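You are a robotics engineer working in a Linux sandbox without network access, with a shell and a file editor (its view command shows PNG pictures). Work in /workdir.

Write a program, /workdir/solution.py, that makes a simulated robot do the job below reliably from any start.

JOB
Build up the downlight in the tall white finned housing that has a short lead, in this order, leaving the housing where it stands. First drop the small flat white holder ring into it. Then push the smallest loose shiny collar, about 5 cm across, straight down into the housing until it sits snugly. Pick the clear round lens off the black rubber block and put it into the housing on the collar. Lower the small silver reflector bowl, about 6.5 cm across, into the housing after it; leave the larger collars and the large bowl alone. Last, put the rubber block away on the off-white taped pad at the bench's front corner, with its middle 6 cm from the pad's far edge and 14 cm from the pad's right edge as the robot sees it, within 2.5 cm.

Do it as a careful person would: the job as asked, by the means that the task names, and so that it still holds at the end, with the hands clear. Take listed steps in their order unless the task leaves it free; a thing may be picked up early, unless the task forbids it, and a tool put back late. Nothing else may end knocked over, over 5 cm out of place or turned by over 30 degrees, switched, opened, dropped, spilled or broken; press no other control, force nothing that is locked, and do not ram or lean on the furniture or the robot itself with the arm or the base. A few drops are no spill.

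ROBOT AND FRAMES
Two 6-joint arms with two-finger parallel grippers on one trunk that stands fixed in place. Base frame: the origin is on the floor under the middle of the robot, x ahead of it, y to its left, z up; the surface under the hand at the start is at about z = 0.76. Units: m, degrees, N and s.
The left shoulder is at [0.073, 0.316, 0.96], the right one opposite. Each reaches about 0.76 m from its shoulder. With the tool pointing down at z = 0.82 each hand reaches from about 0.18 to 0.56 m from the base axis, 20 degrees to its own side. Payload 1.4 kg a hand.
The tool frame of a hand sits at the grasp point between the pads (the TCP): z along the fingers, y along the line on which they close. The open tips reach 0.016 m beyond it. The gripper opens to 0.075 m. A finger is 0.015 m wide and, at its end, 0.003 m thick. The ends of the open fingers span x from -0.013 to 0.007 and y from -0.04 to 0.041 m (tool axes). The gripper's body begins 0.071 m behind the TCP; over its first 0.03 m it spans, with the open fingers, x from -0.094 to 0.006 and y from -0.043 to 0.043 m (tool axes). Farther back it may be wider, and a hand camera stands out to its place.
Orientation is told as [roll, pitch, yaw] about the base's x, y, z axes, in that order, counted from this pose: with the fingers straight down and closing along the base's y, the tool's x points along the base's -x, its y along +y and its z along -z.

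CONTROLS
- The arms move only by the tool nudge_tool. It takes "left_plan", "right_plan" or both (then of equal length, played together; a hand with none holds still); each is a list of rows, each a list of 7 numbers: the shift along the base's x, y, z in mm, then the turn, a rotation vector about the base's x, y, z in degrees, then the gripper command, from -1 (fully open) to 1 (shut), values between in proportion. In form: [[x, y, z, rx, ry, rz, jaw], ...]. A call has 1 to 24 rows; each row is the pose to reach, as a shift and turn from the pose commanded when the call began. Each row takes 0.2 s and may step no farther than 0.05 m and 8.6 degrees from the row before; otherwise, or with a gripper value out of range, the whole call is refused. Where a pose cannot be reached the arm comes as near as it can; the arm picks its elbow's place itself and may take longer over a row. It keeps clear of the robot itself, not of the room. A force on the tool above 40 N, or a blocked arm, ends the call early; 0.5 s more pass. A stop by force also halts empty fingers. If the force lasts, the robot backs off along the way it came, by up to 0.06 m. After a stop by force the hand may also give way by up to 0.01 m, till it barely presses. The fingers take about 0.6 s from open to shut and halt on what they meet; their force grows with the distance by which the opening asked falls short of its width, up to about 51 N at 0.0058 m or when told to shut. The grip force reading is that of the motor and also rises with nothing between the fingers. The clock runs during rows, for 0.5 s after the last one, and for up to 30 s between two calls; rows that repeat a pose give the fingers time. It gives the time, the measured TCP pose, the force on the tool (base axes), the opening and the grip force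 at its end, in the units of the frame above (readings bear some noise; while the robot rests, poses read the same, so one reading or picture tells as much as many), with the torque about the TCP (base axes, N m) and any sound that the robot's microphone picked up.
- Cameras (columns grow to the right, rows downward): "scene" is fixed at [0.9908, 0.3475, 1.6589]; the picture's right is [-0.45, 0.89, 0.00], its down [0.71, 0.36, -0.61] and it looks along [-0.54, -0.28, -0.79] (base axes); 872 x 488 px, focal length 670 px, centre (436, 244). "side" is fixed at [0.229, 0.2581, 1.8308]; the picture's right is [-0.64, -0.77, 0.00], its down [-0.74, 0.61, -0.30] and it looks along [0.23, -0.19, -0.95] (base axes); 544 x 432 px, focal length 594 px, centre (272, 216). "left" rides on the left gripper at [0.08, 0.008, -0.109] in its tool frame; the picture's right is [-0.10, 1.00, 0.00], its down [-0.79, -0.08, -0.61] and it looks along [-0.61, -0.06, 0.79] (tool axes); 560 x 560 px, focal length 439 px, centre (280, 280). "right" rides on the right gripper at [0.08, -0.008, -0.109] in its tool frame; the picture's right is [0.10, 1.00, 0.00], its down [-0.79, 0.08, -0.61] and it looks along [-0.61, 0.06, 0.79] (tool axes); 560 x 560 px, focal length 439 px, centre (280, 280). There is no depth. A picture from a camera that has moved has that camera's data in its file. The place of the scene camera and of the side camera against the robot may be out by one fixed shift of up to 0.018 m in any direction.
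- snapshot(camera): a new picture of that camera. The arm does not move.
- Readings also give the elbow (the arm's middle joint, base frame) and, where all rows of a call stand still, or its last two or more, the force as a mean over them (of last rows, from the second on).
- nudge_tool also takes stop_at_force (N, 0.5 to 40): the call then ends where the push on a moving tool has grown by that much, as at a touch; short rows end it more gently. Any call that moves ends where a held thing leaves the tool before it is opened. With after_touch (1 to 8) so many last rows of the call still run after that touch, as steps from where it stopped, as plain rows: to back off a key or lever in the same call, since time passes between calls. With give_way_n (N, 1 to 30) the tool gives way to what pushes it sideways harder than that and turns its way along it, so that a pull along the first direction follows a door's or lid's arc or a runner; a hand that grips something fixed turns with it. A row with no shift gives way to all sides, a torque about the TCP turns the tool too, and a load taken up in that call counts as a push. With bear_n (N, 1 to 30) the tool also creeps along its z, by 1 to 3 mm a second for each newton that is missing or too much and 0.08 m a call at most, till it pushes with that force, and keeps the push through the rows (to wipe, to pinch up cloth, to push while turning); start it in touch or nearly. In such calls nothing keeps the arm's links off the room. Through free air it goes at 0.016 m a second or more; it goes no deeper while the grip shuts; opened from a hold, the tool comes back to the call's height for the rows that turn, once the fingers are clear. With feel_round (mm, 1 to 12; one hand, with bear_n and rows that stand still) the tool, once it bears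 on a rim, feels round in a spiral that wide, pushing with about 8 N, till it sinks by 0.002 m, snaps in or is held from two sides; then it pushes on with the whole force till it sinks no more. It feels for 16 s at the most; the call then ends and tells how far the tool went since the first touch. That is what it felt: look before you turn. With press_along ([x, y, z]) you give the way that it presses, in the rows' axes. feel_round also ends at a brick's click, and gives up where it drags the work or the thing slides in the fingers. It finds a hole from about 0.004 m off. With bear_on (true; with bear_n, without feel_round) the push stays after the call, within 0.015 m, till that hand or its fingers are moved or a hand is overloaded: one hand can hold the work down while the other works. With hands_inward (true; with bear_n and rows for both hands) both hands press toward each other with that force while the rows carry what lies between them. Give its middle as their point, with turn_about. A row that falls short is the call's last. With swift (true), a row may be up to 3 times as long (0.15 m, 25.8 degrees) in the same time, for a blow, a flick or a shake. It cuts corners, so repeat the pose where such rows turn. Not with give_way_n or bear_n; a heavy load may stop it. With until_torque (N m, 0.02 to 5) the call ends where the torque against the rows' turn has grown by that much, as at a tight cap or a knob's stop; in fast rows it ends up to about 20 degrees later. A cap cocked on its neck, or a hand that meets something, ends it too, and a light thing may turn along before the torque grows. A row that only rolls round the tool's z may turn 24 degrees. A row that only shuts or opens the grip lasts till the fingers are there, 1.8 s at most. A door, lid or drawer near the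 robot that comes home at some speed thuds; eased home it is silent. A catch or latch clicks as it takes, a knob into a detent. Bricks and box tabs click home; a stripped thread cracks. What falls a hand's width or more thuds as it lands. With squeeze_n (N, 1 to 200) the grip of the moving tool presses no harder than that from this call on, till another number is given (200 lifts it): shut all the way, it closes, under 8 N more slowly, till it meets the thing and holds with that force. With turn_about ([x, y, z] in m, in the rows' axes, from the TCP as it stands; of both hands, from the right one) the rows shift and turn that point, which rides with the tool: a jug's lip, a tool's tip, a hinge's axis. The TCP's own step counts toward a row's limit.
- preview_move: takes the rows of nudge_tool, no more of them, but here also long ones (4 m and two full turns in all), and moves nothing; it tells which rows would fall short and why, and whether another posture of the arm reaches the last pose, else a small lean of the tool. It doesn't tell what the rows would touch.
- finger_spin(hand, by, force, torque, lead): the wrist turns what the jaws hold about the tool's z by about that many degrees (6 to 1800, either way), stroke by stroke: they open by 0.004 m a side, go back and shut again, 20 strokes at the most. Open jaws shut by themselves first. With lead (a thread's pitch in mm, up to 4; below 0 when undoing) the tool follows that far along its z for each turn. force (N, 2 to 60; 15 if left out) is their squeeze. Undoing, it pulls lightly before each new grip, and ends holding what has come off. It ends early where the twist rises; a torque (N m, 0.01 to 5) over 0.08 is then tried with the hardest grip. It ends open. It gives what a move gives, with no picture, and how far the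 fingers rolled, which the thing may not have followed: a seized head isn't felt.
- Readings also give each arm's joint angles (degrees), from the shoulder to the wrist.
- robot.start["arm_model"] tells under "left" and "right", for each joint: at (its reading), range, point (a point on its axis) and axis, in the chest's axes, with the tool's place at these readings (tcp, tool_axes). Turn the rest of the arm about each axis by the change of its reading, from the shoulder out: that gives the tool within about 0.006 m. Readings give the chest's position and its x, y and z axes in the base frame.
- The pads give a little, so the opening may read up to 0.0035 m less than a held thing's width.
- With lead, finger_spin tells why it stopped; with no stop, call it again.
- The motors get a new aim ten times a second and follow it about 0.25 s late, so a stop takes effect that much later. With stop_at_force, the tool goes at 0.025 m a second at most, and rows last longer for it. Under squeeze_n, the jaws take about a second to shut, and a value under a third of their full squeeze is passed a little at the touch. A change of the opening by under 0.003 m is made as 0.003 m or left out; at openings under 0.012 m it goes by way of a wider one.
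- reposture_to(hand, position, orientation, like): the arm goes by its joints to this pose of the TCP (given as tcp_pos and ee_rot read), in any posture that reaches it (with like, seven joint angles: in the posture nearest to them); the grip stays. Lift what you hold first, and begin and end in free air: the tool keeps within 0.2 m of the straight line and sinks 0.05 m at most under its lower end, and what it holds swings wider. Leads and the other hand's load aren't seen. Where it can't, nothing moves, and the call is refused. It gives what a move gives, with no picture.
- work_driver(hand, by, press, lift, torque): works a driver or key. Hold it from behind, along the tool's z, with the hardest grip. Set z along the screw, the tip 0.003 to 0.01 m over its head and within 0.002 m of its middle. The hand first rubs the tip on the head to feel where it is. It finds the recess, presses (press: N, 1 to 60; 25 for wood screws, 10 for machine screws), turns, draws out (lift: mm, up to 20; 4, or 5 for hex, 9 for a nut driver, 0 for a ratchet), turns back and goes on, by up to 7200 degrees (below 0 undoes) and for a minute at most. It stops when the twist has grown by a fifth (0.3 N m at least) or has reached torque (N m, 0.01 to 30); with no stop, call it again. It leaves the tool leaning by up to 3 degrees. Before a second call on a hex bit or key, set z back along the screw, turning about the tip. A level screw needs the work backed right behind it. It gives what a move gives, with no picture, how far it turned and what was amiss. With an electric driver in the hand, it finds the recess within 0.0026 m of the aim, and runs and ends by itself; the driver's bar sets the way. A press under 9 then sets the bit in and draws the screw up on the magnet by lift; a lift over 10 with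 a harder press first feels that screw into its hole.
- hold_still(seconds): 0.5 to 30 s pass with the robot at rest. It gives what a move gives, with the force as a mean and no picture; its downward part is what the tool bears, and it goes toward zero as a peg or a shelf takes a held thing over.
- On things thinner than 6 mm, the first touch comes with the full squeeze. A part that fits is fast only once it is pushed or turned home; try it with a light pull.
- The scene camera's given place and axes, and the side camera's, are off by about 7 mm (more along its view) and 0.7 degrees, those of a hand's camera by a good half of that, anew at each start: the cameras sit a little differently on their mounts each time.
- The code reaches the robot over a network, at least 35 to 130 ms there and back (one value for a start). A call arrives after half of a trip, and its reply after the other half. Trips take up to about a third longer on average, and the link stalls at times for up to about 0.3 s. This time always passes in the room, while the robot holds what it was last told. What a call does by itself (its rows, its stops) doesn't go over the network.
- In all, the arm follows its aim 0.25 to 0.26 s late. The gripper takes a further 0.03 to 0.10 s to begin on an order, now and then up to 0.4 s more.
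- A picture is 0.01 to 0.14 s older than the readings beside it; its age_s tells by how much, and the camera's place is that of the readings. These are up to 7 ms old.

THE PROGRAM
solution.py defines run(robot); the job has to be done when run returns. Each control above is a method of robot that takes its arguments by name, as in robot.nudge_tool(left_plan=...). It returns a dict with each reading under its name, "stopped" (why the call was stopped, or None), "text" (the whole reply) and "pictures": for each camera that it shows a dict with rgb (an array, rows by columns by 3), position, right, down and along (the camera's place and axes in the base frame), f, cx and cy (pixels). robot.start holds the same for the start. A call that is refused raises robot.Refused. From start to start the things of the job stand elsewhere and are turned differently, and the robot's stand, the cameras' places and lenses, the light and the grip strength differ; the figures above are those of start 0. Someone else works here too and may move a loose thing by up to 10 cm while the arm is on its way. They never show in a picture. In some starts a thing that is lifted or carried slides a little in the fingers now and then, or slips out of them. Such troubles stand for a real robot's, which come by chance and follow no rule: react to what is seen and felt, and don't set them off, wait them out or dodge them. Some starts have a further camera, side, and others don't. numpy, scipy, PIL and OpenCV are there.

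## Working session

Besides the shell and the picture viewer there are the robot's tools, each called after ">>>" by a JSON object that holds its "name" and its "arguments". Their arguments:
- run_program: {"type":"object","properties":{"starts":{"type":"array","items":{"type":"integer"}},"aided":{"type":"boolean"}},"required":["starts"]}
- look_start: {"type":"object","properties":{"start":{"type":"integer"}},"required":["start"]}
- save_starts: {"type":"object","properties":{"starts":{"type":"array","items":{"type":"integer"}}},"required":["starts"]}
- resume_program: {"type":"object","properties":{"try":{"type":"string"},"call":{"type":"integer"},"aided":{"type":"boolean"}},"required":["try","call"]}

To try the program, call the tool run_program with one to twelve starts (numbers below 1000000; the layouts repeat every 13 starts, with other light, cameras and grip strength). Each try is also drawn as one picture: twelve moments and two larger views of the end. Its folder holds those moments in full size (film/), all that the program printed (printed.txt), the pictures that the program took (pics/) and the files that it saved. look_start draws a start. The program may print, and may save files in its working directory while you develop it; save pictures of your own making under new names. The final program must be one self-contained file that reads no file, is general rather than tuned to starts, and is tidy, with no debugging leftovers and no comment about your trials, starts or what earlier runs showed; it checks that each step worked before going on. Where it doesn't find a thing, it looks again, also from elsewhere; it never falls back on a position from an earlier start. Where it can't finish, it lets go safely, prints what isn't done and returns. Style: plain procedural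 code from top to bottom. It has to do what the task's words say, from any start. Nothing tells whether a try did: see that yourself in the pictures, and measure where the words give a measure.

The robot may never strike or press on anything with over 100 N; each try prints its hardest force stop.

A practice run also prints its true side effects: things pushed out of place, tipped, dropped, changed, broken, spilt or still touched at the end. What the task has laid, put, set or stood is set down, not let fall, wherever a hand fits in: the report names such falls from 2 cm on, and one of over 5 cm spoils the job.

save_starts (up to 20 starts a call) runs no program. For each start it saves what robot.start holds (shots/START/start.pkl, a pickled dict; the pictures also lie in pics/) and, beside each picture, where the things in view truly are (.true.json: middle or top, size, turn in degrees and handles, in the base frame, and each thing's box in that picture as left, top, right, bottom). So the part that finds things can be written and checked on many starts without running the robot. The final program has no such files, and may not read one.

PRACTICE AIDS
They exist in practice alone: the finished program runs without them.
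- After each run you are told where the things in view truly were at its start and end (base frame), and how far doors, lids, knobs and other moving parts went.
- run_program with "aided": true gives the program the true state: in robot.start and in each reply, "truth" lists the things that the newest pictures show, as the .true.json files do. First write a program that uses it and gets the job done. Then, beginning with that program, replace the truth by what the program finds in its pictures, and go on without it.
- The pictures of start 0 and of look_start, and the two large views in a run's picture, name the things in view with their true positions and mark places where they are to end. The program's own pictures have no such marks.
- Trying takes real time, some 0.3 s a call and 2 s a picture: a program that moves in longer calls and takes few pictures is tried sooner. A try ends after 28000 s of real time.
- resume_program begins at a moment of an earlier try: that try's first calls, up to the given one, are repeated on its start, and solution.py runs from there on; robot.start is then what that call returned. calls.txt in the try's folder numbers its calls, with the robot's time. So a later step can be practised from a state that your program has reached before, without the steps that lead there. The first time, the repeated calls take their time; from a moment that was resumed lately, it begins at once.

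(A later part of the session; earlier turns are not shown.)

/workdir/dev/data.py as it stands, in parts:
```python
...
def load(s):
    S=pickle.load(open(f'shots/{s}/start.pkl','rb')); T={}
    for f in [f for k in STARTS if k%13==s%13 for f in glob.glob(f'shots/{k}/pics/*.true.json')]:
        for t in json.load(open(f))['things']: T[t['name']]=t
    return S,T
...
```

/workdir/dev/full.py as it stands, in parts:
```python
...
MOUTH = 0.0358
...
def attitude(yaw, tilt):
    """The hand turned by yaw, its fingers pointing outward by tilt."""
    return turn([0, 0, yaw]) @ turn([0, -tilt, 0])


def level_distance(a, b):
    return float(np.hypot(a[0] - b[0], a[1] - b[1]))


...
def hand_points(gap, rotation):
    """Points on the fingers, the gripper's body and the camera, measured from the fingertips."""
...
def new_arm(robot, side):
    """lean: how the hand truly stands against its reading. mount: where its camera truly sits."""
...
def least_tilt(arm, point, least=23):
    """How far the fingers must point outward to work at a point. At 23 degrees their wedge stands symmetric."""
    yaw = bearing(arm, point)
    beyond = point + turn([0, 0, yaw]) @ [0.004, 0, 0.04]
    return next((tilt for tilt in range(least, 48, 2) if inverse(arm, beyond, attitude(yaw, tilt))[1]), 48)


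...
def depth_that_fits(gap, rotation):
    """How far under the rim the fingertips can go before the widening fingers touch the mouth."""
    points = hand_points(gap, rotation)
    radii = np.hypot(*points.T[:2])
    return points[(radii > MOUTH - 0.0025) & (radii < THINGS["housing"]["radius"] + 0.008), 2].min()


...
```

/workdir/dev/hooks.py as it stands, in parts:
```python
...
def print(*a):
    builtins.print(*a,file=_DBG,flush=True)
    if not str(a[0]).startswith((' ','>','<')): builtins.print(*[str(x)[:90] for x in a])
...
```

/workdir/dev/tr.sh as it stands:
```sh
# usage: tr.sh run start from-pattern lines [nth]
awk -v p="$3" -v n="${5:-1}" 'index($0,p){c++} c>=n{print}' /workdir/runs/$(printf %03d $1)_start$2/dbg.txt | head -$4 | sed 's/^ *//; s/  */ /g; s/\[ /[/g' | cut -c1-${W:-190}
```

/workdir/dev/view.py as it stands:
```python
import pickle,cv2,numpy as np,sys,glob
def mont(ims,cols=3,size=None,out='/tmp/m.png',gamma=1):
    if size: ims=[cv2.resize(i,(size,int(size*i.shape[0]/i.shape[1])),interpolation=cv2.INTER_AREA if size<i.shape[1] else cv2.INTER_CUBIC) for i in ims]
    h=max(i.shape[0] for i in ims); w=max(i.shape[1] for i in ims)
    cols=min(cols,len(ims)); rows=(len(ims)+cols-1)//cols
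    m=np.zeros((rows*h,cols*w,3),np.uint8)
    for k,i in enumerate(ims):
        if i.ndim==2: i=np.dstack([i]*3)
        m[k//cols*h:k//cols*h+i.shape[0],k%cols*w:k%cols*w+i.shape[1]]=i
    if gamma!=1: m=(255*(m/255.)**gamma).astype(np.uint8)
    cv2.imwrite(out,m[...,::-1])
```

View /workdir/start0/pics/000_scene.png

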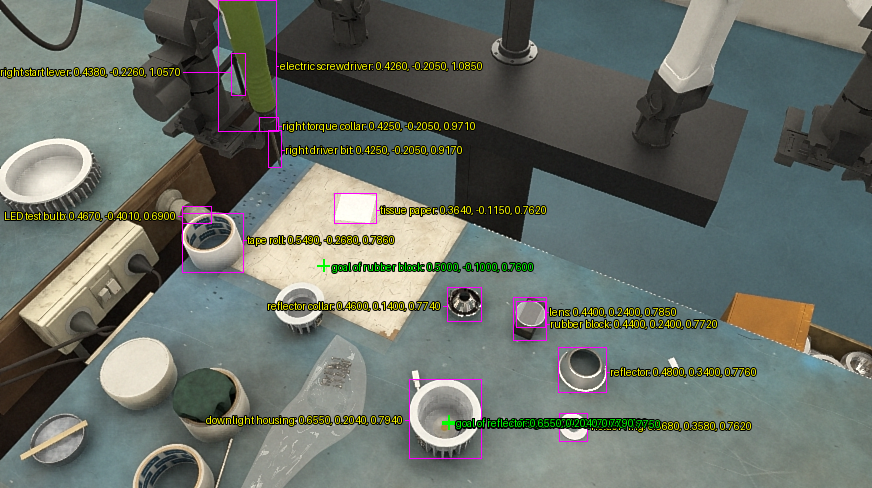

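```bash
cd /workdir; ls runs | tail -20; cat dev/x7.py; cat shots/0/pics/*scene.true.json 2>/dev/null | head -c 3000
```

```text
024_start0
025_start0
025_start6
026_start2
026_start3
026_start4
026_start5
026_start7
027_start3
028_start0
028_start10
028_start3
028_start6
028_start8
028_start9
029_start3
029_start7
030_start10
030_start3
030_start7

def _run(robot):
    left,right=new_arm(robot,'left'),new_arm(robot,'right'); left['inward']=-1
    site = dict(robot=robot, left=left, right=right, places={}, loose=["housing", "ring", "reflector", "lens", "collar"],
                hands={name: ["left"] for name in THINGS}, shifts={c: np.zeros(3) for c in ("scene",)})
    if tip_pose(right)[0][1] > -0.25: rest(right, joint_angles(right)[0])
    arm=left; register(site,locate(left,site,'housing')['top']); _R['part']='reflector'
    P=builtins.print
    def rel():
        T=_R['T']; return np.array(T['reflector']['centre'])-T[NM['housing']]['centre']-[0,0,.033+.0162]
    def st(): return '%.1f/t%s'%(reading(arm,'finger_gap')*1e3,_R['T']['reflector']['tilt'])
    def shot(tag):
        v=hand_view(arm); pk=lambda v:{k:(np.packbits(x) if k=='free' else x) for k,x in v.items() if k not in('grey','slopes')}
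        try: see_load(arm,v,1.)
        except RuntimeError as e: print('  X',e)
        if tag:
            see_rim(arm,site,hide(v,'reflector',load_top(arm)),.02)
            s=as_view(robot.snapshot(camera='scene')['pictures']['scene']); s['position']+=site['shifts']['scene']
            LOG.append(dict(tag='scene pinch',name='reflector',truth=_R['T'],call=_R['calls'],view=pk(s),own=pk(v),rim=site['places']['housing'],true=site['places']['housing']+rel()+.025*UP,
                found=dict(top=load_top(arm),tilt=turn_onto(UP,tip_pose(arm)[1]@arm['load']['axis']),yaw=0,quality=0),first=True,tip=tip_pose(arm)[0]))
    globals()['holds']=lambda a,n: True
    global set_gap
    sg=set_gap
    def set_gap(arm,gap,**k):
        if 'squeeze_n' in k: k['squeeze_n']=200
        sg(arm,gap,**k)
    THINGS['reflector']['grip']=(.009,.02,.041,.0325)
    rim=site['places']['housing']; b=bearing(arm,rim); B=turn([0,0,b]); tilt=least_tilt(arm,rim)
    take(arm,site,'reflector',locate(arm,site,'reflector'),tilt); P('lifted',st())
    rot=attitude(b,tilt)
    travel(arm,rim+.04*UP-rot@arm['load']['offset'],rot); shot(1)
    lag=arm['lag'].copy()
    def goto(p):
        for _ in range(5):
            m=p-rel(); m[2]*=abs(m[2])>.0021
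            if np.linalg.norm(m)<.0011: break
            arm['lag']=lag.copy(); trim(arm,m)
    for d in ([1,0,0],[0,1,0],[-1,0,0],[0,-1,0]):
        goto(.003*B@d+.004*UP); s=f'poke {d} {rel()*1e3} '+st()
        trim(arm,-.011*UP); s+=f' -> {rel()*1e3} '+st()+' H%s'%_R['T'][NM['housing']]['tilt']
        trim(arm,(.006-rel()[2])*UP); P(s,'up',st())
    shot(1)
    rot=turn(turn_onto(tip_pose(arm)[1]@arm['load']['axis'],UP))@tip_pose(arm)[1]
    move(arm,site['places']['housing']+.034*UP-rot@arm['load']['offset'],rot); shot(1)
    for k in range(6):
        goto(.003*UP); s=f'try {rel()*1e3} '+st(); trim(arm,-.009*UP); P(s,'->',rel()*1e3,st())
        if rel()[2]<-.0035: break
    for z in (-.018,-.030,-.031): trim(arm,[0,0,z]-rel()); P('down',rel()*1e3,st())
    shot(1)
    release(arm,.02); P('released',rel()*1e3,st())
    tip,F=tip_pose(arm); move(arm,tip+.03*UP,F); P('out',rel()*1e3,st(),_R['T'][NM['housing']]['centre'])
    rise(arm); P(look_inside(arm,site,'reflector'))
{"time_s": 0.0, "things": [{"name": "holder ring", "centre": [0.568, 0.358, 0.762], "size": [0.038, 0.036, 0.003], "yaw": 149.0, "tilt": 0, "foot_top_z": [0.76, 0.763], "box": [559, 413, 587, 441]}, {"name": "downlight housing", "centre": [0.655, 0.204, 0.794], "size": [0.093, 0.093, 0.068], "yaw": -23.0, "tilt": 0, "foot_top_z": [0.76, 0.828], "box": [409, 379, 481, 458]}, {"name": "reflector collar", "centre": [0.46, 0.14, 0.774], "size": [0.053, 0.053, 0.028], "yaw": -90.0, "tilt": 0, "foot_top_z": [0.76, 0.788], "box": [447, 287, 481, 321]}, {"name": "first housing mouth", "top": [0.655, 0.204, 0.775], "size": [0.071, 0.071], "yaw": -15.0}, {"name": "lens", "centre": [0.44, 0.24, 0.785], "size": [0.045, 0.045, 0.003], "yaw": -90.0, "tilt": 0, "foot_top_z": [0.784, 0.787], "box": [516, 301, 545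, 327]}, {"name": "reflector", "centre": [0.48, 0.34, 0.776], "size": [0.069, 0.066, 0.033], "yaw": -90.0, "tilt": 0, "foot_top_z": [0.76, 0.793], "box": [558, 347, 606, 392]}, {"name": "rubber block", "centre": [0.44, 0.24, 0.772], "size": [0.03, 0.06, 0.024], "yaw": -90.0, "tilt": 0, "foot_top_z": [0.76, 0.784], "box": [513, 297, 546, 340]}, {"name": "taped work pad", "top": [0.434, -0.082, 0.762], "size": [0.288, 0.24], "yaw": -90.0}, {"name": "right driver bit", "centre": [0.425, -0.205, 0.917], "moves": "turns", "axis": [-0.01, 0.0, -1.0], "pivot": [0.424, -0.205, 0.875], "now": -0.0, "shut_open": [0.0, 360.0], "box": [268, 130, 281, 167]}, {"name": "right torque collar", "centre": [0.425, -0.205, 0.971], "moves": "turns", "axis": [0.01, 0.0, 1.0], "pivot": [0.425, -0.205, 0.971], "now": 60.0, "shut_open": [0.0, 200.0], "box": [259, 117, 278, 131]}, {"name": "tape roll", "centre": [0.549, -0.268, 0.786], "size": [0.084, 0.084, 0.05], "yaw": -90.0, "tilt": 2, "foot_top_z": [0.76, 0.812], "box": [182, 213, 243, 272]}, {"name": "right start lever", "centre": [0.438, -0.226, 1.057], "handles": [[0.439, -0.228, 1.035]], "moves": "turns", "axis": [0.87, 0.5, -0.01], "pivot": [0.437, -0.225, 1.088], "now": -0.0, "shut_open": [0.0, 4.0], "box": [231, 53, 245, 95]}, {"name": "tissue paper", "centre": [0.364, -0.115, 0.762], "corners": [[0.403, -0.133, 0.762], [0.382, -0.075, 0.762], [0.324, -0.096, 0.762], [0.345, -0.155, 0.762]], "top_z": 0.762, "own_corners": [[0.324, -0.096, 0.762], [0.345, -0.155, 0.762], [0.403, -0.133, 0.762], [0.382, -0.075, 0.762]], "lies_open": 1.0, "box": [334, 193, 376, 223]}, {"name": "LED test bulb", "centre": [0.467, -0.401, 0.69], "size": [0.043, 0.041, 0.052], "yaw": 0.0, "tilt": 90, "foot_top_z": [0.67, 0.711], "box": [182, 206, 211, 223]},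 {"name": "electric screwdriver", "centre": [0.426, -0.205, 1.085], "size": [0.045, 0.045, 0.255], "yaw": -60.0, "tilt": 0, "foot_top_z": [0.958, 1.213], "box": [218, 0, 276, 131]}, {"name": "right direction switch", "centre": [0.404, -0.218, 1.143], "handles": [[0.401, -0.219, 1.143]], "moves": "slides", "axis": [0.01, 0.0, 1.0], "now": -0.0, "shut_open": [0.0, 0.01]}]}
```

```bash
cd /workdir; cat > dev/t11.py <<'E'
import sys,pickle,json,glob; sys.path.insert(0,'dev')
from full import *
class R: pass
for s in range(13):
    r=R(); r.start=pickle.load(open(f'shots/{s}/start.pkl','rb'))
    T={t['name']:t for t in json.load(open(glob.glob(f'shots/{s}/pics/*scene.true.json')[0]))['things']}
    arm=new_arm(r,'left'); h=np.array(T['downlight housing']['centre']); h[2]=.827
    t=least_tilt(arm,h); t0=least_tilt(arm,h,5)
    rot=attitude(0,t); out=[]
    for depth in (.052,.029):
        ok=[]
        for x in np.arange(-20,21):
            p=hand_points(0,rot)+[x*1e-3,0,-depth]; rr=np.hypot(*p.T[:2])
            if not ((p[:,2]<0)&(rr>MOUTH)).any(): ok.append(x)
        out.append((min(ok),max(ok)) if ok else None)
    print(s,h[:2],'d %.3f'%level_distance(h,arm['shoulder']),'tilt',t,t0,out,'fits',[round(depth_that_fits(g,rot)*1e3) for g in (.041,.0552,.0475)])
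E
python3 dev/t11.py; cat dev/t9.py | head -40
```

```text
0 [0.655 0.204] d 0.603 tilt 33 33 [None, (np.int64(-12), np.int64(20))] fits [22, 9, 17]
1 [0.547 0.088] d 0.531 tilt 23 19 [(np.int64(-2), np.int64(9)), (np.int64(-19), np.int64(20))] fits [26, 11, 21]
2 [0.489 0.065] d 0.489 tilt 23 9 [(np.int64(-2), np.int64(9)), (np.int64(-19), np.int64(20))] fits [26, 11, 21]
3 [0.467 0.103] d 0.452 tilt 23 5 [(np.int64(-2), np.int64(9)), (np.int64(-19), np.int64(20))] fits [26, 11, 21]
4 [0.626 0.158] d 0.583 tilt 29 29 [None, (np.int64(-15), np.int64(20))] fits [24, 10, 19]
5 [0.598 0.131] d 0.564 tilt 25 25 [(np.int64(0), np.int64(11)), (np.int64(-18), np.int64(20))] fits [25, 11, 21]
6 [0.593 0.011] d 0.606 tilt 33 33 [None, (np.int64(-12), np.int64(20))] fits [22, 9, 17]
7 [0.597 0.033] d 0.600 tilt 33 33 [None, (np.int64(-12), np.int64(20))] fits [22, 9, 17]
8 [0.572 0.058] d 0.566 tilt 25 25 [(np.int64(0), np.int64(11)), (np.int64(-18), np.int64(20))] fits [25, 11, 21]
9 [0.62  0.203] d 0.568 tilt 25 25 [(np.int64(0), np.int64(11)), (np.int64(-18), np.int64(20))] fits [25, 11, 21]
10 [0.516 0.05 ] d 0.520 tilt 23 15 [(np.int64(-2), np.int64(9)), (np.int64(-19), np.int64(20))] fits [26, 11, 21]
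11 [0.543 0.145] d 0.507 tilt 23 13 [(np.int64(-2), np.int64(9)), (np.int64(-19), np.int64(20))] fits [26, 11, 21]
12 [0.575 0.148] d 0.537 tilt 23 19 [(np.int64(-2), np.int64(9)), (np.int64(-19), np.int64(20))] fits [26, 11, 21]
from pairs import *
for name in PARTS:
    G={}
    for lab,l,h,top,t,ht in pairs(name):
        r,i=lab.split(':'); L=logs(r); i=int(i)
        js=[j for j in range(1,i) if L[j]['tag'].startswith('see_load') and L[j-1]['name']==name and L[j-1]['tag'].startswith('confirm')]
        if not js or float(r)<25 or int(float(r))==29: continue
        j=js[-1]; v=l['view']
        g=v['tcp']+v['tool']@L[j]['view']['tool'].T@(L[j]['args'][0]-L[j]['view']['tcp'])
        s=top-v['position']; s/=np.linalg.norm(s); w=np.cross(UP,s); w/=np.linalg.norm(w); a=np.cross(s,w)
        e=top-g; G.setdefault((r,j),[]).append('(%.1f %.1f %.1f t%s)'%(e@s*1e3,e@a*1e3,e@w*1e3,t))
    print(name,'true minus take: along, across(up), lateral')
    for k,x in G.items(): print('  ',k,' '.join(x[:2]+x[2:][-1:]))
```

```bash
cd /workdir; grep -h "look_inside" runs/026_*/dbg.txt runs/028_*/dbg.txt | grep -v housing | grep "\[" | grep -v "^>" | grep -v "^ *\." | sed 's/  */ /g' | cut -c1-120 | awk '{$1="";print}' | sed 's/\[[^]]*\] d/d/' | sort | head -60
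```

```text
 look_inside collar d [ 3.2 -0.3 2. ] tilt [-1.8 2.3] q 0.64 err [ 4.3 -4. 10.6]
 look_inside collar d [ 3.3 -0.4 2.2] tilt [-1.8 2.4] q 0.66 err [ 3.9 -4.2 10.6]
 look_inside collar d [-0.3 2.9 1.5] tilt [-1.8 3.2] q 0.60 err [ 3.3 -1.6 4.5]
 look_inside collar d [-0.7 0.9 -0.3] tilt [-1.3 -0.7] q 0.58 err [-14.2 -0.4 -4.3]
 look_inside collar d [-0.8 3.4 1.5] tilt [-0.6 -1.4] q 0.72 err [ 2.2 -3.8 9.8]
 look_inside collar d [-0.9 0.3 -0.6] tilt [ 0.6 -1.3] q 0.61 err [-14.5 0.7 -8. ]
 look_inside collar d [-0.9 2.3 1.8] tilt [-2.6 2.5] q 0.67 err [-0.1 -2.5 1.3]
 look_inside collar d [-0.9 3.4 1.6] tilt [-0.4 -1.2] q 0.65 err [ 1.7 -4. 9.8]
 look_inside collar d [-1. 2.1 2.3] tilt [-2.7 2.3] q 0.73 err [-0.3 -2.6 1.7]
 look_inside collar d [-1.2 2. 3. ] tilt [-2.6 0.4] q 0.60 err [-6.1 4.5 2.4]
 look_inside collar d [-1.3 -1.3 3.2] tilt [-0.3 0.6] q 0.56 err [-6.7 -0.1 2.3]
 look_inside collar d [-1.3 -1.6 2.5] tilt [ 0.8 -0.9] q 0.59 err [ 2.1 -0.2 12. ]
 look_inside collar d [-1.3 0.4 0.2] tilt [ 3.7 -1.4] q 0.60 err [-0.8 1.4 5.6]
 look_inside collar d [-2. 2.5 -0.7] tilt [ 0.6 -3.1] q 0.57 err [ 1.8 -2.1 2.4]
 look_inside collar d [-2.4 2.2 1.4] tilt [-1.9 -1.2] q 0.68 err [ 1.1 -1. 12.2]
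 look_inside collar d [-2.5 2.2 1.1] tilt [-1.6 -0.3] q 0.62 err [-5.8 1.6 2. ]
 look_inside collar d [1.5 3.8 2.3] tilt [-1.4 2.8] q 0.64 err [ 2.6 -2.7 11.4]
 look_inside collar d [1.6 3.8 1.8] tilt [-1.2 2.4] q 0.66 err [ 4.5 -3.9 10.5]
 look_inside collar d [4.1 1. 2.7] tilt [-2.6 2.8] q 0.60 err [-2.9 0.1 4.6]
 look_inside collar d [4.2 0.9 2.9] tilt [-2.1 3.1] q 0.63 err [-2.4 0.6 4.4]
 look_inside lens d [ 0. 0.5 -0.8] tilt [ 1. -0.3] q 0.97 err [ 4. -1.8 11.5]
 look_inside lens d [ 0.4 -0.1 -1.1] tilt [0.6 0.3] q 0.89 err [-10.5 0.1 -2.9]
 look_inside lens d [ 0.6 1.2 -0.7] tilt [ 0.4 -0.8] q 0.98 err [ 1. -3.7 7.6]
 look_inside lens d [ 0.7 0. -1.1] tilt [1.2 1.8] q 0.95 err [-13.9 7.7 -5.8]
 look_inside lens d [-0.3 1.1 1.1] tilt [ 1. -1.9] q 0.89 err [-5.7 -0.8 5. ]
 look_inside lens d [-0.7 0.9 -0.7] tilt [0.4 0.2] q 0.90 err [-2.6 -1.4 -0.2]
 look_inside lens d [-0.7 1. -0.6] tilt [1.1 0.8] q 0.93 err [ 2.3 -3.3 8.9]
 look_inside lens d [-0.9 -0. -0. ] tilt [0.2 0.1] q 0.90 err [ 0.8 -1.3 3.4]
 look_inside lens d [-1.8 0.6 -0.1] tilt [1. 1.] q 0.92 err [ 2.3 -2.6 9.4]
 look_inside lens d [-2.1 0.8 -0.5] tilt [0.5 1. ] q 0.97 err [-9.8 3.1 -1.4]
 look_inside reflector d [ 0.5 -1.2 2.1] tilt [-1.5 -1.1] q 0.37 err [-10.2 1. 2.8]
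 look_inside reflector d [ 2. -1.9 -0.9] tilt [ 1.8 -0.3] q 0.37 err [-1. -3.3 5.6]
 look_inside reflector d [-0.7 0.4 2.3] tilt [3. 1.9] q 0.68 err [ 0.7 -0.6 5. ]
 look_inside reflector d [-1.9 3.8 0.9] tilt [-3.1 -1.5] q 0.52 err [ 1.1 -0.2 14.6]
 look_inside reflector d [-2.3 3.2 1. ] tilt [-2.7 0.2] q 0.62 err [-11.1 5.3 -1.2]
 look_inside reflector d [-3.3 -2.1 -6.6] tilt [2.1 0. ] q 0.50 err [-3.8 -2.4 9.9]
 look_inside reflector d [-4.2 3. -1.7] tilt [-1.4 -1.9] q 0.54 err [ 0.4 1.6 25.6]
 look_inside reflector d [-5.4 -2.5 -5.8] tilt [ 1. -0.8] q 0.36 err [ 2.1 -3.7 28.6]
 look_inside reflector d [1.4 2.1 2.7] tilt [-1.1 -0.2] q 0.36 err [-6.6 7. 4.1]
 look_inside reflector d [2.7 0.3 1.4] tilt [1.6 4. ] q 0.60 err [-17.1 3.9 -5.7]
 look_inside ring d [ 0.2 -1.2 0.4] tilt [0.4 0.4] q 1.00 err [-10.7 0.4 -2.5]
 look_inside ring d [ 0.7 -0.3 1.1] tilt [0.5 0.7] q 1.00 err [ 0.6 -1.6 11.2]
 look_inside ring d [ 8.1 -1.4 0.3] tilt [0.9 0.5] q 0.95 err [-0.9 -0.3 4.5]
 look_inside ring d [-0.1 0.5 0.8] tilt [1.1 1.1] q 0.99 err [-9. 6.7 2.1]
 look_inside ring d [-0.5 0.2 0.5] tilt [0.5 1. ] q 0.98 err [-5.7 -2.2 4.4]
 look_inside ring d [-0.6 1.3 0.6] tilt [ 0.2 -0.1] q 0.99 err [-2.8 -1.5 1.5]
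 look_inside ring d [-0.9 -0.2 1.2] tilt [-0.3 0.6] q 0.98 err [-0.3 -0.4 4.3]
 look_inside ring d [-1.4 0.8 0.9] tilt [0.7 0.5] q 0.99 err [ 1.2 -2.2 10.6]
 look_inside ring d [0.3 1.1 0.6] tilt [1.1 1.3] q 0.99 err [-17.7 5.7 -5.8]
 look_inside ring d [1.2 0.1 0.7] tilt [-0.1 0. ] q 1.00 err [ 2.2 -3.5 9. ]
 look_inside ring d [1.8 0.6 0.8] tilt [-0.4 -0.1] q 1.00 err [-1.3 -0.2 6. ]
```

```bash
cd /workdir; ls runs/028_start0; for d in runs/02[4-8]_start*; do echo -n "$d: "; grep -A400 "> press_collar" $d/dbg.txt | grep "col-H" | sed -n '1p' | sed 's/.*col-H/before/' | tr '\n' ' '; grep -B3 "> build_in \['lens" $d/dbg.txt | grep -o "col-H.*" | tail -1; grep -B400 "> build_in \['lens" $d/dbg.txt | grep -o "col-H.*" | tail -1 | tr '\n' ' ';  grep -B400 "> build_in \['collar" $d/dbg.txt | grep -o "rin-H.*" | tail -1; done; grep -v "^ *$" runs/028_start0/printed.txt | head -20
```

```text
calls.txt
dbg.txt
film
film.png
log.pkl
pics
printed.txt
solution.py
runs/024_start0: runs/025_start0: before [3 0] bot 775 t5 rin-H [-4  2] bot 776 t0
runs/025_start6: before [-4  3] bot 776 t0 col-H [-4  3] bot 776 t0 rin-H [-4  3] bot 776 t0
runs/026_start2: before [-1  3] bot 776 t0 col-H [-1  3] bot 776 t0 rin-H [1 0] bot 776 t0
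runs/026_start3: before [1 3] bot 776 t0 col-H [1 3] bot 776 t0 rin-H [-1  0] bot 776 t0
runs/026_start4: before [-1  2] bot 776 t0 col-H [-1  2] bot 776 t0 rin-H [-1 -1] bot 776 t0
runs/026_start5: before [3 1] bot 776 t0 col-H [3 1] bot 776 t0 rin-H [2 0] bot 776 t0
runs/026_start7: before [0 0] bot 776 t0 col-H [0 0] bot 776 t0 rin-H [ 0 -2] bot 776 t0
runs/027_start3: runs/028_start0: rin-H [-1  0] bot 776 t0
runs/028_start10: before [-2  2] bot 776 t0 col-H [-2  2] bot 776 t0 rin-H [-1  1] bot 776 t0
runs/028_start3: before [ 3 -1] bot 776 t0 col-H [ 3 -1] bot 776 t0 rin-H [ 1 -1] bot 776 t0
runs/028_start6: before [-2  1] bot 776 t0 col-H [-2  1] bot 776 t0 rin-H [0 1] bot 776 t0
runs/028_start8: before [-1  1] bot 776 t0 col-H [-1  1] bot 776 t0 rin-H [0 0] bot 776 t0
runs/028_start9: before [-1 -2] bot 775 t5 col-H [-1 -2] bot 775 t5 rin-H [ 8 -2] bot 776 t0
stopped: it found no way there; nothing moved
not done: collar, lens, reflector, block
calls 107 pics 44 real 108 s cpu 10
```

```bash
cd /workdir; for d in runs/026_start* runs/028_start*; do echo "$d"; grep -B2 -A6 "release collar" $d/dbg.txt | grep "col-H" | sed 's/.*\(gap>[0-9.]*\|trim<sink_loose\|rise<put_in\).* gap \(.*\) H.* col-H/   \1 \2/' | tr '\n' '|' | sed 's/  */ /g' | cut -c1-260; echo; done; python3 dev/lg.py "28.3:$(grep -m1 'look_inside collar' runs/028_start3/dbg.txt | sed 's/ *\[\([0-9]*\)\].*/\1/') 28.9:$(grep -m1 'look_inside collar' runs/028_start9/dbg.txt | sed 's/ *\[\([0-9]*\)\].*/\1/') 28.9:$(grep -m1 'look_inside ring' runs/028_start9/dbg.txt | sed 's/ *\[\([0-9]*\)\].*/\1/')" "dict(half=125,K=1.7,cols=3,dots=False)"
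```

```text
runs/026_start2
 . 106 lower_till_borne<g tip [350. 37.9 776. ] F [0.1 0.1 0.9] gap 50.5/11 H [489 65 794] t0 col-H [-130 -23] bot 760 t0| gap>66.0 66.3/0 [-130 -23] bot 760 t0| . 108 move<rise tip [353.4 36.4 882. ] F [-1.2 1.2 -0.8] gap 66.3/0 H [489 65 794] t0 col-H [-130 

runs/026_start3
 . 70 move<sink_loose tip [462. 99.5 826.4] F [0.2 0.8 1.5] gap 50.4/12 H [467 103 794] t0 col-H [-1 1] bot 810 t3| gap>55.2 55.5/0 [1 3] bot 776 t0| gap>0.0 0.0/15 [1 3] bot 776 t0| . 74 move<rise tip [461.3 99.1 846.5] F [-1. -0.2 -3.2] gap 0.0/16 H [467 103

runs/026_start4
 trim<sink_loose 51.1/14 [-1 0] bot 811 t2| gap>55.2 55.0/0 [-1 2] bot 776 t0| gap>0.0 0.0/24 [-1 2] bot 776 t0| . 92 move<rise tip [624. 155. 846.7] F [-9.9 2.2 -2.1] gap 0.0/23 H [626 158 794] t0 col-H [-1 2] bot 776 t0|

runs/026_start5
 . 90 lower_till_borne<g tip [407.3 84.2 772.1] F [ 1.2 -1.1 -0.1] gap 51.8/16 H [598 131 794] t0 col-H [-189 -43] bot 760 t0| gap>66.0 65.9/0 [-189 -43] bot 760 t0| . 92 move<rise tip [410.1 82.6 882.4] F [-2.8 0.9 -1.5] gap 65.9/0 H [598 131 794] t0 col-H [-

runs/026_start7
 trim<sink_loose 51.0/12 [ 0 -1] bot 808 t1| gap>55.2 55.2/0 [0 0] bot 776 t0| gap>0.0 0.0/28 [0 0] bot 776 t0| . 81 move<rise tip [596.8 26.6 852.2] F [11.7 -5.9 -0.3] gap 0.0/28 H [597 33 794] t0 col-H [0 0] bot 776 t0|

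runs/028_start0
 trim<sink_loose 50.5/12 [-1 0] bot 808 t2| gap>55.2 51.0/0 [-1 1] bot 808 t2| gap>0.0 50.2/12 [-1 1] bot 808 t2| . 103 move<rise tip [643.3 207.1 841.4] F [-9.8 1.7 -2.8] gap 50.2/12 H [655 204 794] t0 col-H [-5 2] bot 826 t3|

runs/028_start10
 trim<sink_loose 52.0/14 [-1 2] bot 806 t1| gap>55.2 55.0/0 [-2 2] bot 776 t0| gap>0.0 0.0/33 [-2 2] bot 776 t0| . 89 move<rise tip [512.6 51.7 840.4] F [-0.1 0.3 -4. ] gap 0.0/33 H [516 50 794] t0 col-H [-2 2] bot 776 t0|

runs/028_start3
 trim<sink_loose 50.4/11 [ 2 -1] bot 805 t0| gap>55.2 55.5/0 [ 3 -1] bot 776 t0| gap>0.0 0.0/16 [ 3 -1] bot 776 t0| . 104 move<rise tip [465.8 95.5 850.1] F [-1.1 0.7 -2.6] gap 0.0/16 H [467 103 794] t0 col-H [ 3 -1] bot 776 t0|

runs/028_start6
 . 83 move<sink_loose tip [586.8 10. 828.3] F [10.8 -5.3 -0.3] gap 50.8/11 H [593 11 794] t0 col-H [-1 2] bot 810 t2| gap>55.2 55.6/0 [-2 1] bot 776 t0| gap>0.0 0.0/21 [-2 1] bot 776 t0| . 87 move<rise tip [587.7 7.6 853.9] F [-10.1 4.8 -0.1] gap 0.0/20 H [593

runs/028_start8
 trim<sink_loose 50.8/9 [0 1] bot 809 t2| gap>55.2 54.9/0 [-1 1] bot 776 t0| gap>0.0 0.0/27 [-1 1] bot 776 t0| . 110 move<rise tip [572.9 55.9 851.2] F [-5.6 2.5 -2.3] gap 0.0/26 H [572 58 794] t0 col-H [-1 1] bot 776 t0|

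runs/028_start9
 trim<sink_loose 52.1/14 [ 1 -1] bot 808 t1| gap>55.2 54.9/0 [-1 -2] bot 775 t5| gap>0.0 0.0/27 [-1 -2] bot 775 t5| . 76 move<rise tip [620.7 201.9 853.1] F [ 8.8 -2.4 0.8] gap 0.0/28 H [620 203 794] t0 col-H [-1 -2] bot 775 t5|
```

View /tmp/m.png

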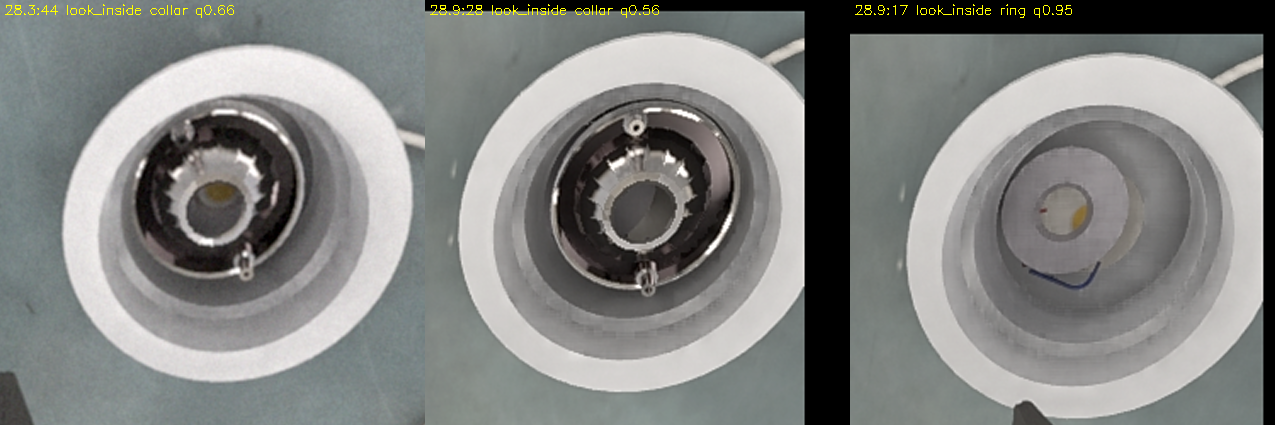

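```bash
cd /workdir; W=170 sh dev/tr.sh 28 9 "> press_collar" 22; W=170 sh dev/tr.sh 28 10 "> press_collar" 18 | tail -9; tail -25 runs/028_start0/dbg.txt | sed 's/  */ /g' | cut -c1-170
```

```text
> press_collar [] t=71.0 call=81
. 82 move<travel tip [639.6 208.3 899.9] F [-0.7 0.9 -1. ] gap 0.0/28 H [620 203 794] t0 col-H [-1 -2] bot 775 t5
. 83 move<travel tip [612.8 201.6 857.9] F [13.3 -2.7 1.1] gap 0.0/27 H [620 203 794] t0 col-H [-1 -2] bot 775 t5
. 84 move<travel tip [620.3 202. 842.6] F [12.5 -3. 1.1] gap 0.0/27 H [620 203 794] t0 col-H [-1 -2] bot 775 t5
[29] confirm housing [619.7 200.8 834.1] d [0. -0.4 1.5] tilt [-0. -0.] q 0.98 err [-0.3 -2.2 7.1]
. 86 move<press_collar tip [617.9 199.9 816.7] F [9.8 -0.7 -0.8] gap 0.0/28 H [620 203 794] t0 col-H [-1 -2] bot 775 t5
[30] confirm housing [619.4 198.9 833.8] d [-0.3 -1.9 -0.3] tilt [-0. -0.1] q 0.94 err [-0.6 -4.1 6.8]
. 88 trim<settle tip [618.3 197.5 811. ] F [-12.3 1.9 0.4] gap 0.0/27 H [620 203 794] t0 col-H [-1 -2] bot 775 t5
. 89 press_collar<g tip [617.3 198.4 808.9] F [3.3 -0.6 7. ] gap 0.0/27 H [620 203 794] t0 col-H [-1 -2] bot 775 t4
. 90 press_collar<g tip [615.9 199. 806.3] F [-7.5 0.9 11.4] gap 0.0/28 H [620 203 794] t0 col-H [-2 -2] bot 775 t4
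. 91 press_collar<g tip [614.6 199. 804.2] F [4. -0.7 18.6] gap 0.0/27 H [620 203 794] t0 col-H [-2 -2] bot 775 t5
. 92 press_collar<g tip [617.9 198.8 810. ] F [-11.8 2.4 0.1] gap 0.0/27 H [620 203 794] t0 col-H [-1 -2] bot 775 t4
. 93 move<rise tip [618. 198.2 847.1] F [-6.6 0.8 -2.2] gap 0.0/27 H [620 203 794] t0 col-H [-1 -2] bot 775 t5
< tip [618. 198.2 847.1] gap 0.0 F [-6.6 0.8 -2.2] None
> look_inside ['collar'] t=80.7 call=93
. 94 move<rise tip [621.4 197.9 880.9] F [-11.7 2.8 -1.4] gap 0.0/28 H [620 203 794] t0 col-H [-1 -2] bot 775 t5
. 95 move<travel tip [641.3 205.9 900.9] F [4.7 0.6 -0.7] gap 0.0/28 H [620 203 794] t0 col-H [-1 -2] bot 775 t5
. 96 move<travel tip [656.4 211.9 925.3] F [3.2 -1.3 0.6] gap 0.0/27 H [620 203 794] t0 col-H [-1 -2] bot 775 t5
[31] look_inside housing [622.5 202.3 836.5] d [3.1 3.5 2.7] tilt [-0. 0.3] q 0.96 err [2.5 -0.7 9.5]
[32] look_inside collar [621.1 200.8 815. ] d [-1.3 -1.6 2.5] tilt [0.8 -0.9] q 0.59 err [2.1 -0.2 12. ]
< tip [656.4 211.9 925.3] gap 0.0 F [3.2 -1.3 0.6] [-1.3 -1.6 0. ]
> build_in ['lens'] t=83.9 call=97
. 103 press_collar<g tip [509.2 52.5 802.5] F [-1. 1.1 11.4] gap 0.0/34 H [516 50 794] t0 col-H [-2 2] bot 776 t0
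. 104 press_collar<g tip [508.3 52.5 801.4] F [2. -1. 19.2] gap 0.0/34 H [516 50 794] t0 col-H [-2 2] bot 776 t0
. 105 press_collar<g tip [510.3 52. 804.7] F [-4.5 2.1 1.9] gap 0.0/33 H [516 50 794] t0 col-H [-2 2] bot 776 t0
. 106 move<rise tip [509.2 52.8 842. ] F [0.6 0.6 -2.6] gap 0.0/33 H [516 50 794] t0 col-H [-2 2] bot 776 t0
< tip [509.2 52.8 842. ] gap 0.0 F [0.6 0.6 -2.6] None
> look_inside ['collar'] t=82.4 call=106
. 107 move<rise tip [509.4 53.2 874.5] F [-0.7 0.3 -2.5] gap 0.0/33 H [516 50 794] t0 col-H [-2 2] bot 776 t0
. 108 move<travel tip [535.4 50.1 893.1] F [-11.4 4.6 -2.6] gap 0.0/33 H [516 50 794] t0 col-H [-2 2] bot 776 t0
. 109 move<travel tip [563.2 44.8 915.1] F [-10.6 3.4 -3.2] gap 0.0/33 H [516 50 794] t0 col-H [-2 2] bot 776 t0
 . 95 trim<line_up tip [648.1 204.7 843.4] F [-0.2 -0.4 -1.8] gap 50.5/11 H [655 204 794] t0 col-H [0 0] bot 828 t1
 [40] see_load collar [654. 204.1 863.7] d [0. 0. 0.] tilt [-2.2 -2.7] q 0.61 err [-1. 0.1 7.7]
 [41] confirm housing [654. 203.5 833.6] d [ 0.1 -0.1 1.1] tilt [-0. -0.] q 0.91 err [-1. -0.5 6.6]
> sink_loose [] t=68.0 call=96
 . 97 move<sink_loose tip [648.7 204.9 827.8] F [ 4.2 -1.1 1. ] gap 50.5/11 H [655 204 794] t0 col-H [1 0] bot 814 t1
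 [42] confirm housing [654. 204. 832.4] d [ 0.1 0.5 -1.2] tilt [ 0.1 -0.1] q 0.70 err [-1. -0. 5.4]
 . 99 trim<sink_loose tip [646.8 205.5 822.5] F [ 2.7 -1.1 1.8] gap 50.5/12 H [655 204 794] t0 col-H [-1 0] bot 808 t2
 [43] confirm housing [652.4 204.7 832.3] d [-1.6 0.7 -0.1] tilt [-0.2 -1.1] q 0.71 err [-2.6 0.7 5.3]
 release collar top [652. 204.6 842.1] off [ 5.5 -0.9 19.7]
 TRUE [('collar', [0.654, 0.204, 0.823], 2, [0.808, 0.838]), ('housing', [0.655, 0.204, 0.794], 0, [0.76, 0.828])]
 . 101 gap>55.2 tip [646.4 205.4 822.1] F [-5.3 0.3 0.6] gap 51.0/0 H [655 204 794] t0 col-H [-1 1] bot 808 t2
 TRUE [('collar', [0.654, 0.205, 0.823], 2, [0.808, 0.838]), ('housing', [0.655, 0.204, 0.794], 0, [0.76, 0.828])]
 . 102 gap>0.0 tip [646.5 205.8 822.1] F [-6.3 0.6 0.4] gap 50.2/12 H [655 204 794] t0 col-H [-1 1] bot 808 t2
 . 103 move<rise tip [643.3 207.1 841.4] F [-9.8 1.7 -2.8] gap 50.2/12 H [655 204 794] t0 col-H [-5 2] bot 826 t3
> look_inside ['collar'] t=78.5 call=103
 . 104 move<rise tip [645.8 206.2 879.3] F [-9.9 1.4 -0.5] gap 50.2/12 H [655 204 794] t0 col-H [-2 1] bot 865 t2
 . 105 move<travel tip [645.8 206.2 879.3] F [-9.9 1.4 -0.5] gap 50.2/12 H [655 204 794] t0 col-H [-2 1] bot 865 t2
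< raised look_inside Refused('it found no way there; nothing moved')
< raised build_in Refused('it found no way there; nothing moved')
stopped: it found no way there; nothing moved
> let_go [] t=79.3 call=105
 SOUND heard: thud
 . 107 gap>75.0 tip [643.1 207.3 873.3] F [-8.5 1.3 -1.3] gap 75.1/0 H [655 204 794] t0 col-H [-8 3] bot 775 t5
not done: collar, lens, reflector, block
calls 107 pics 44 real 108 s cpu 10
```

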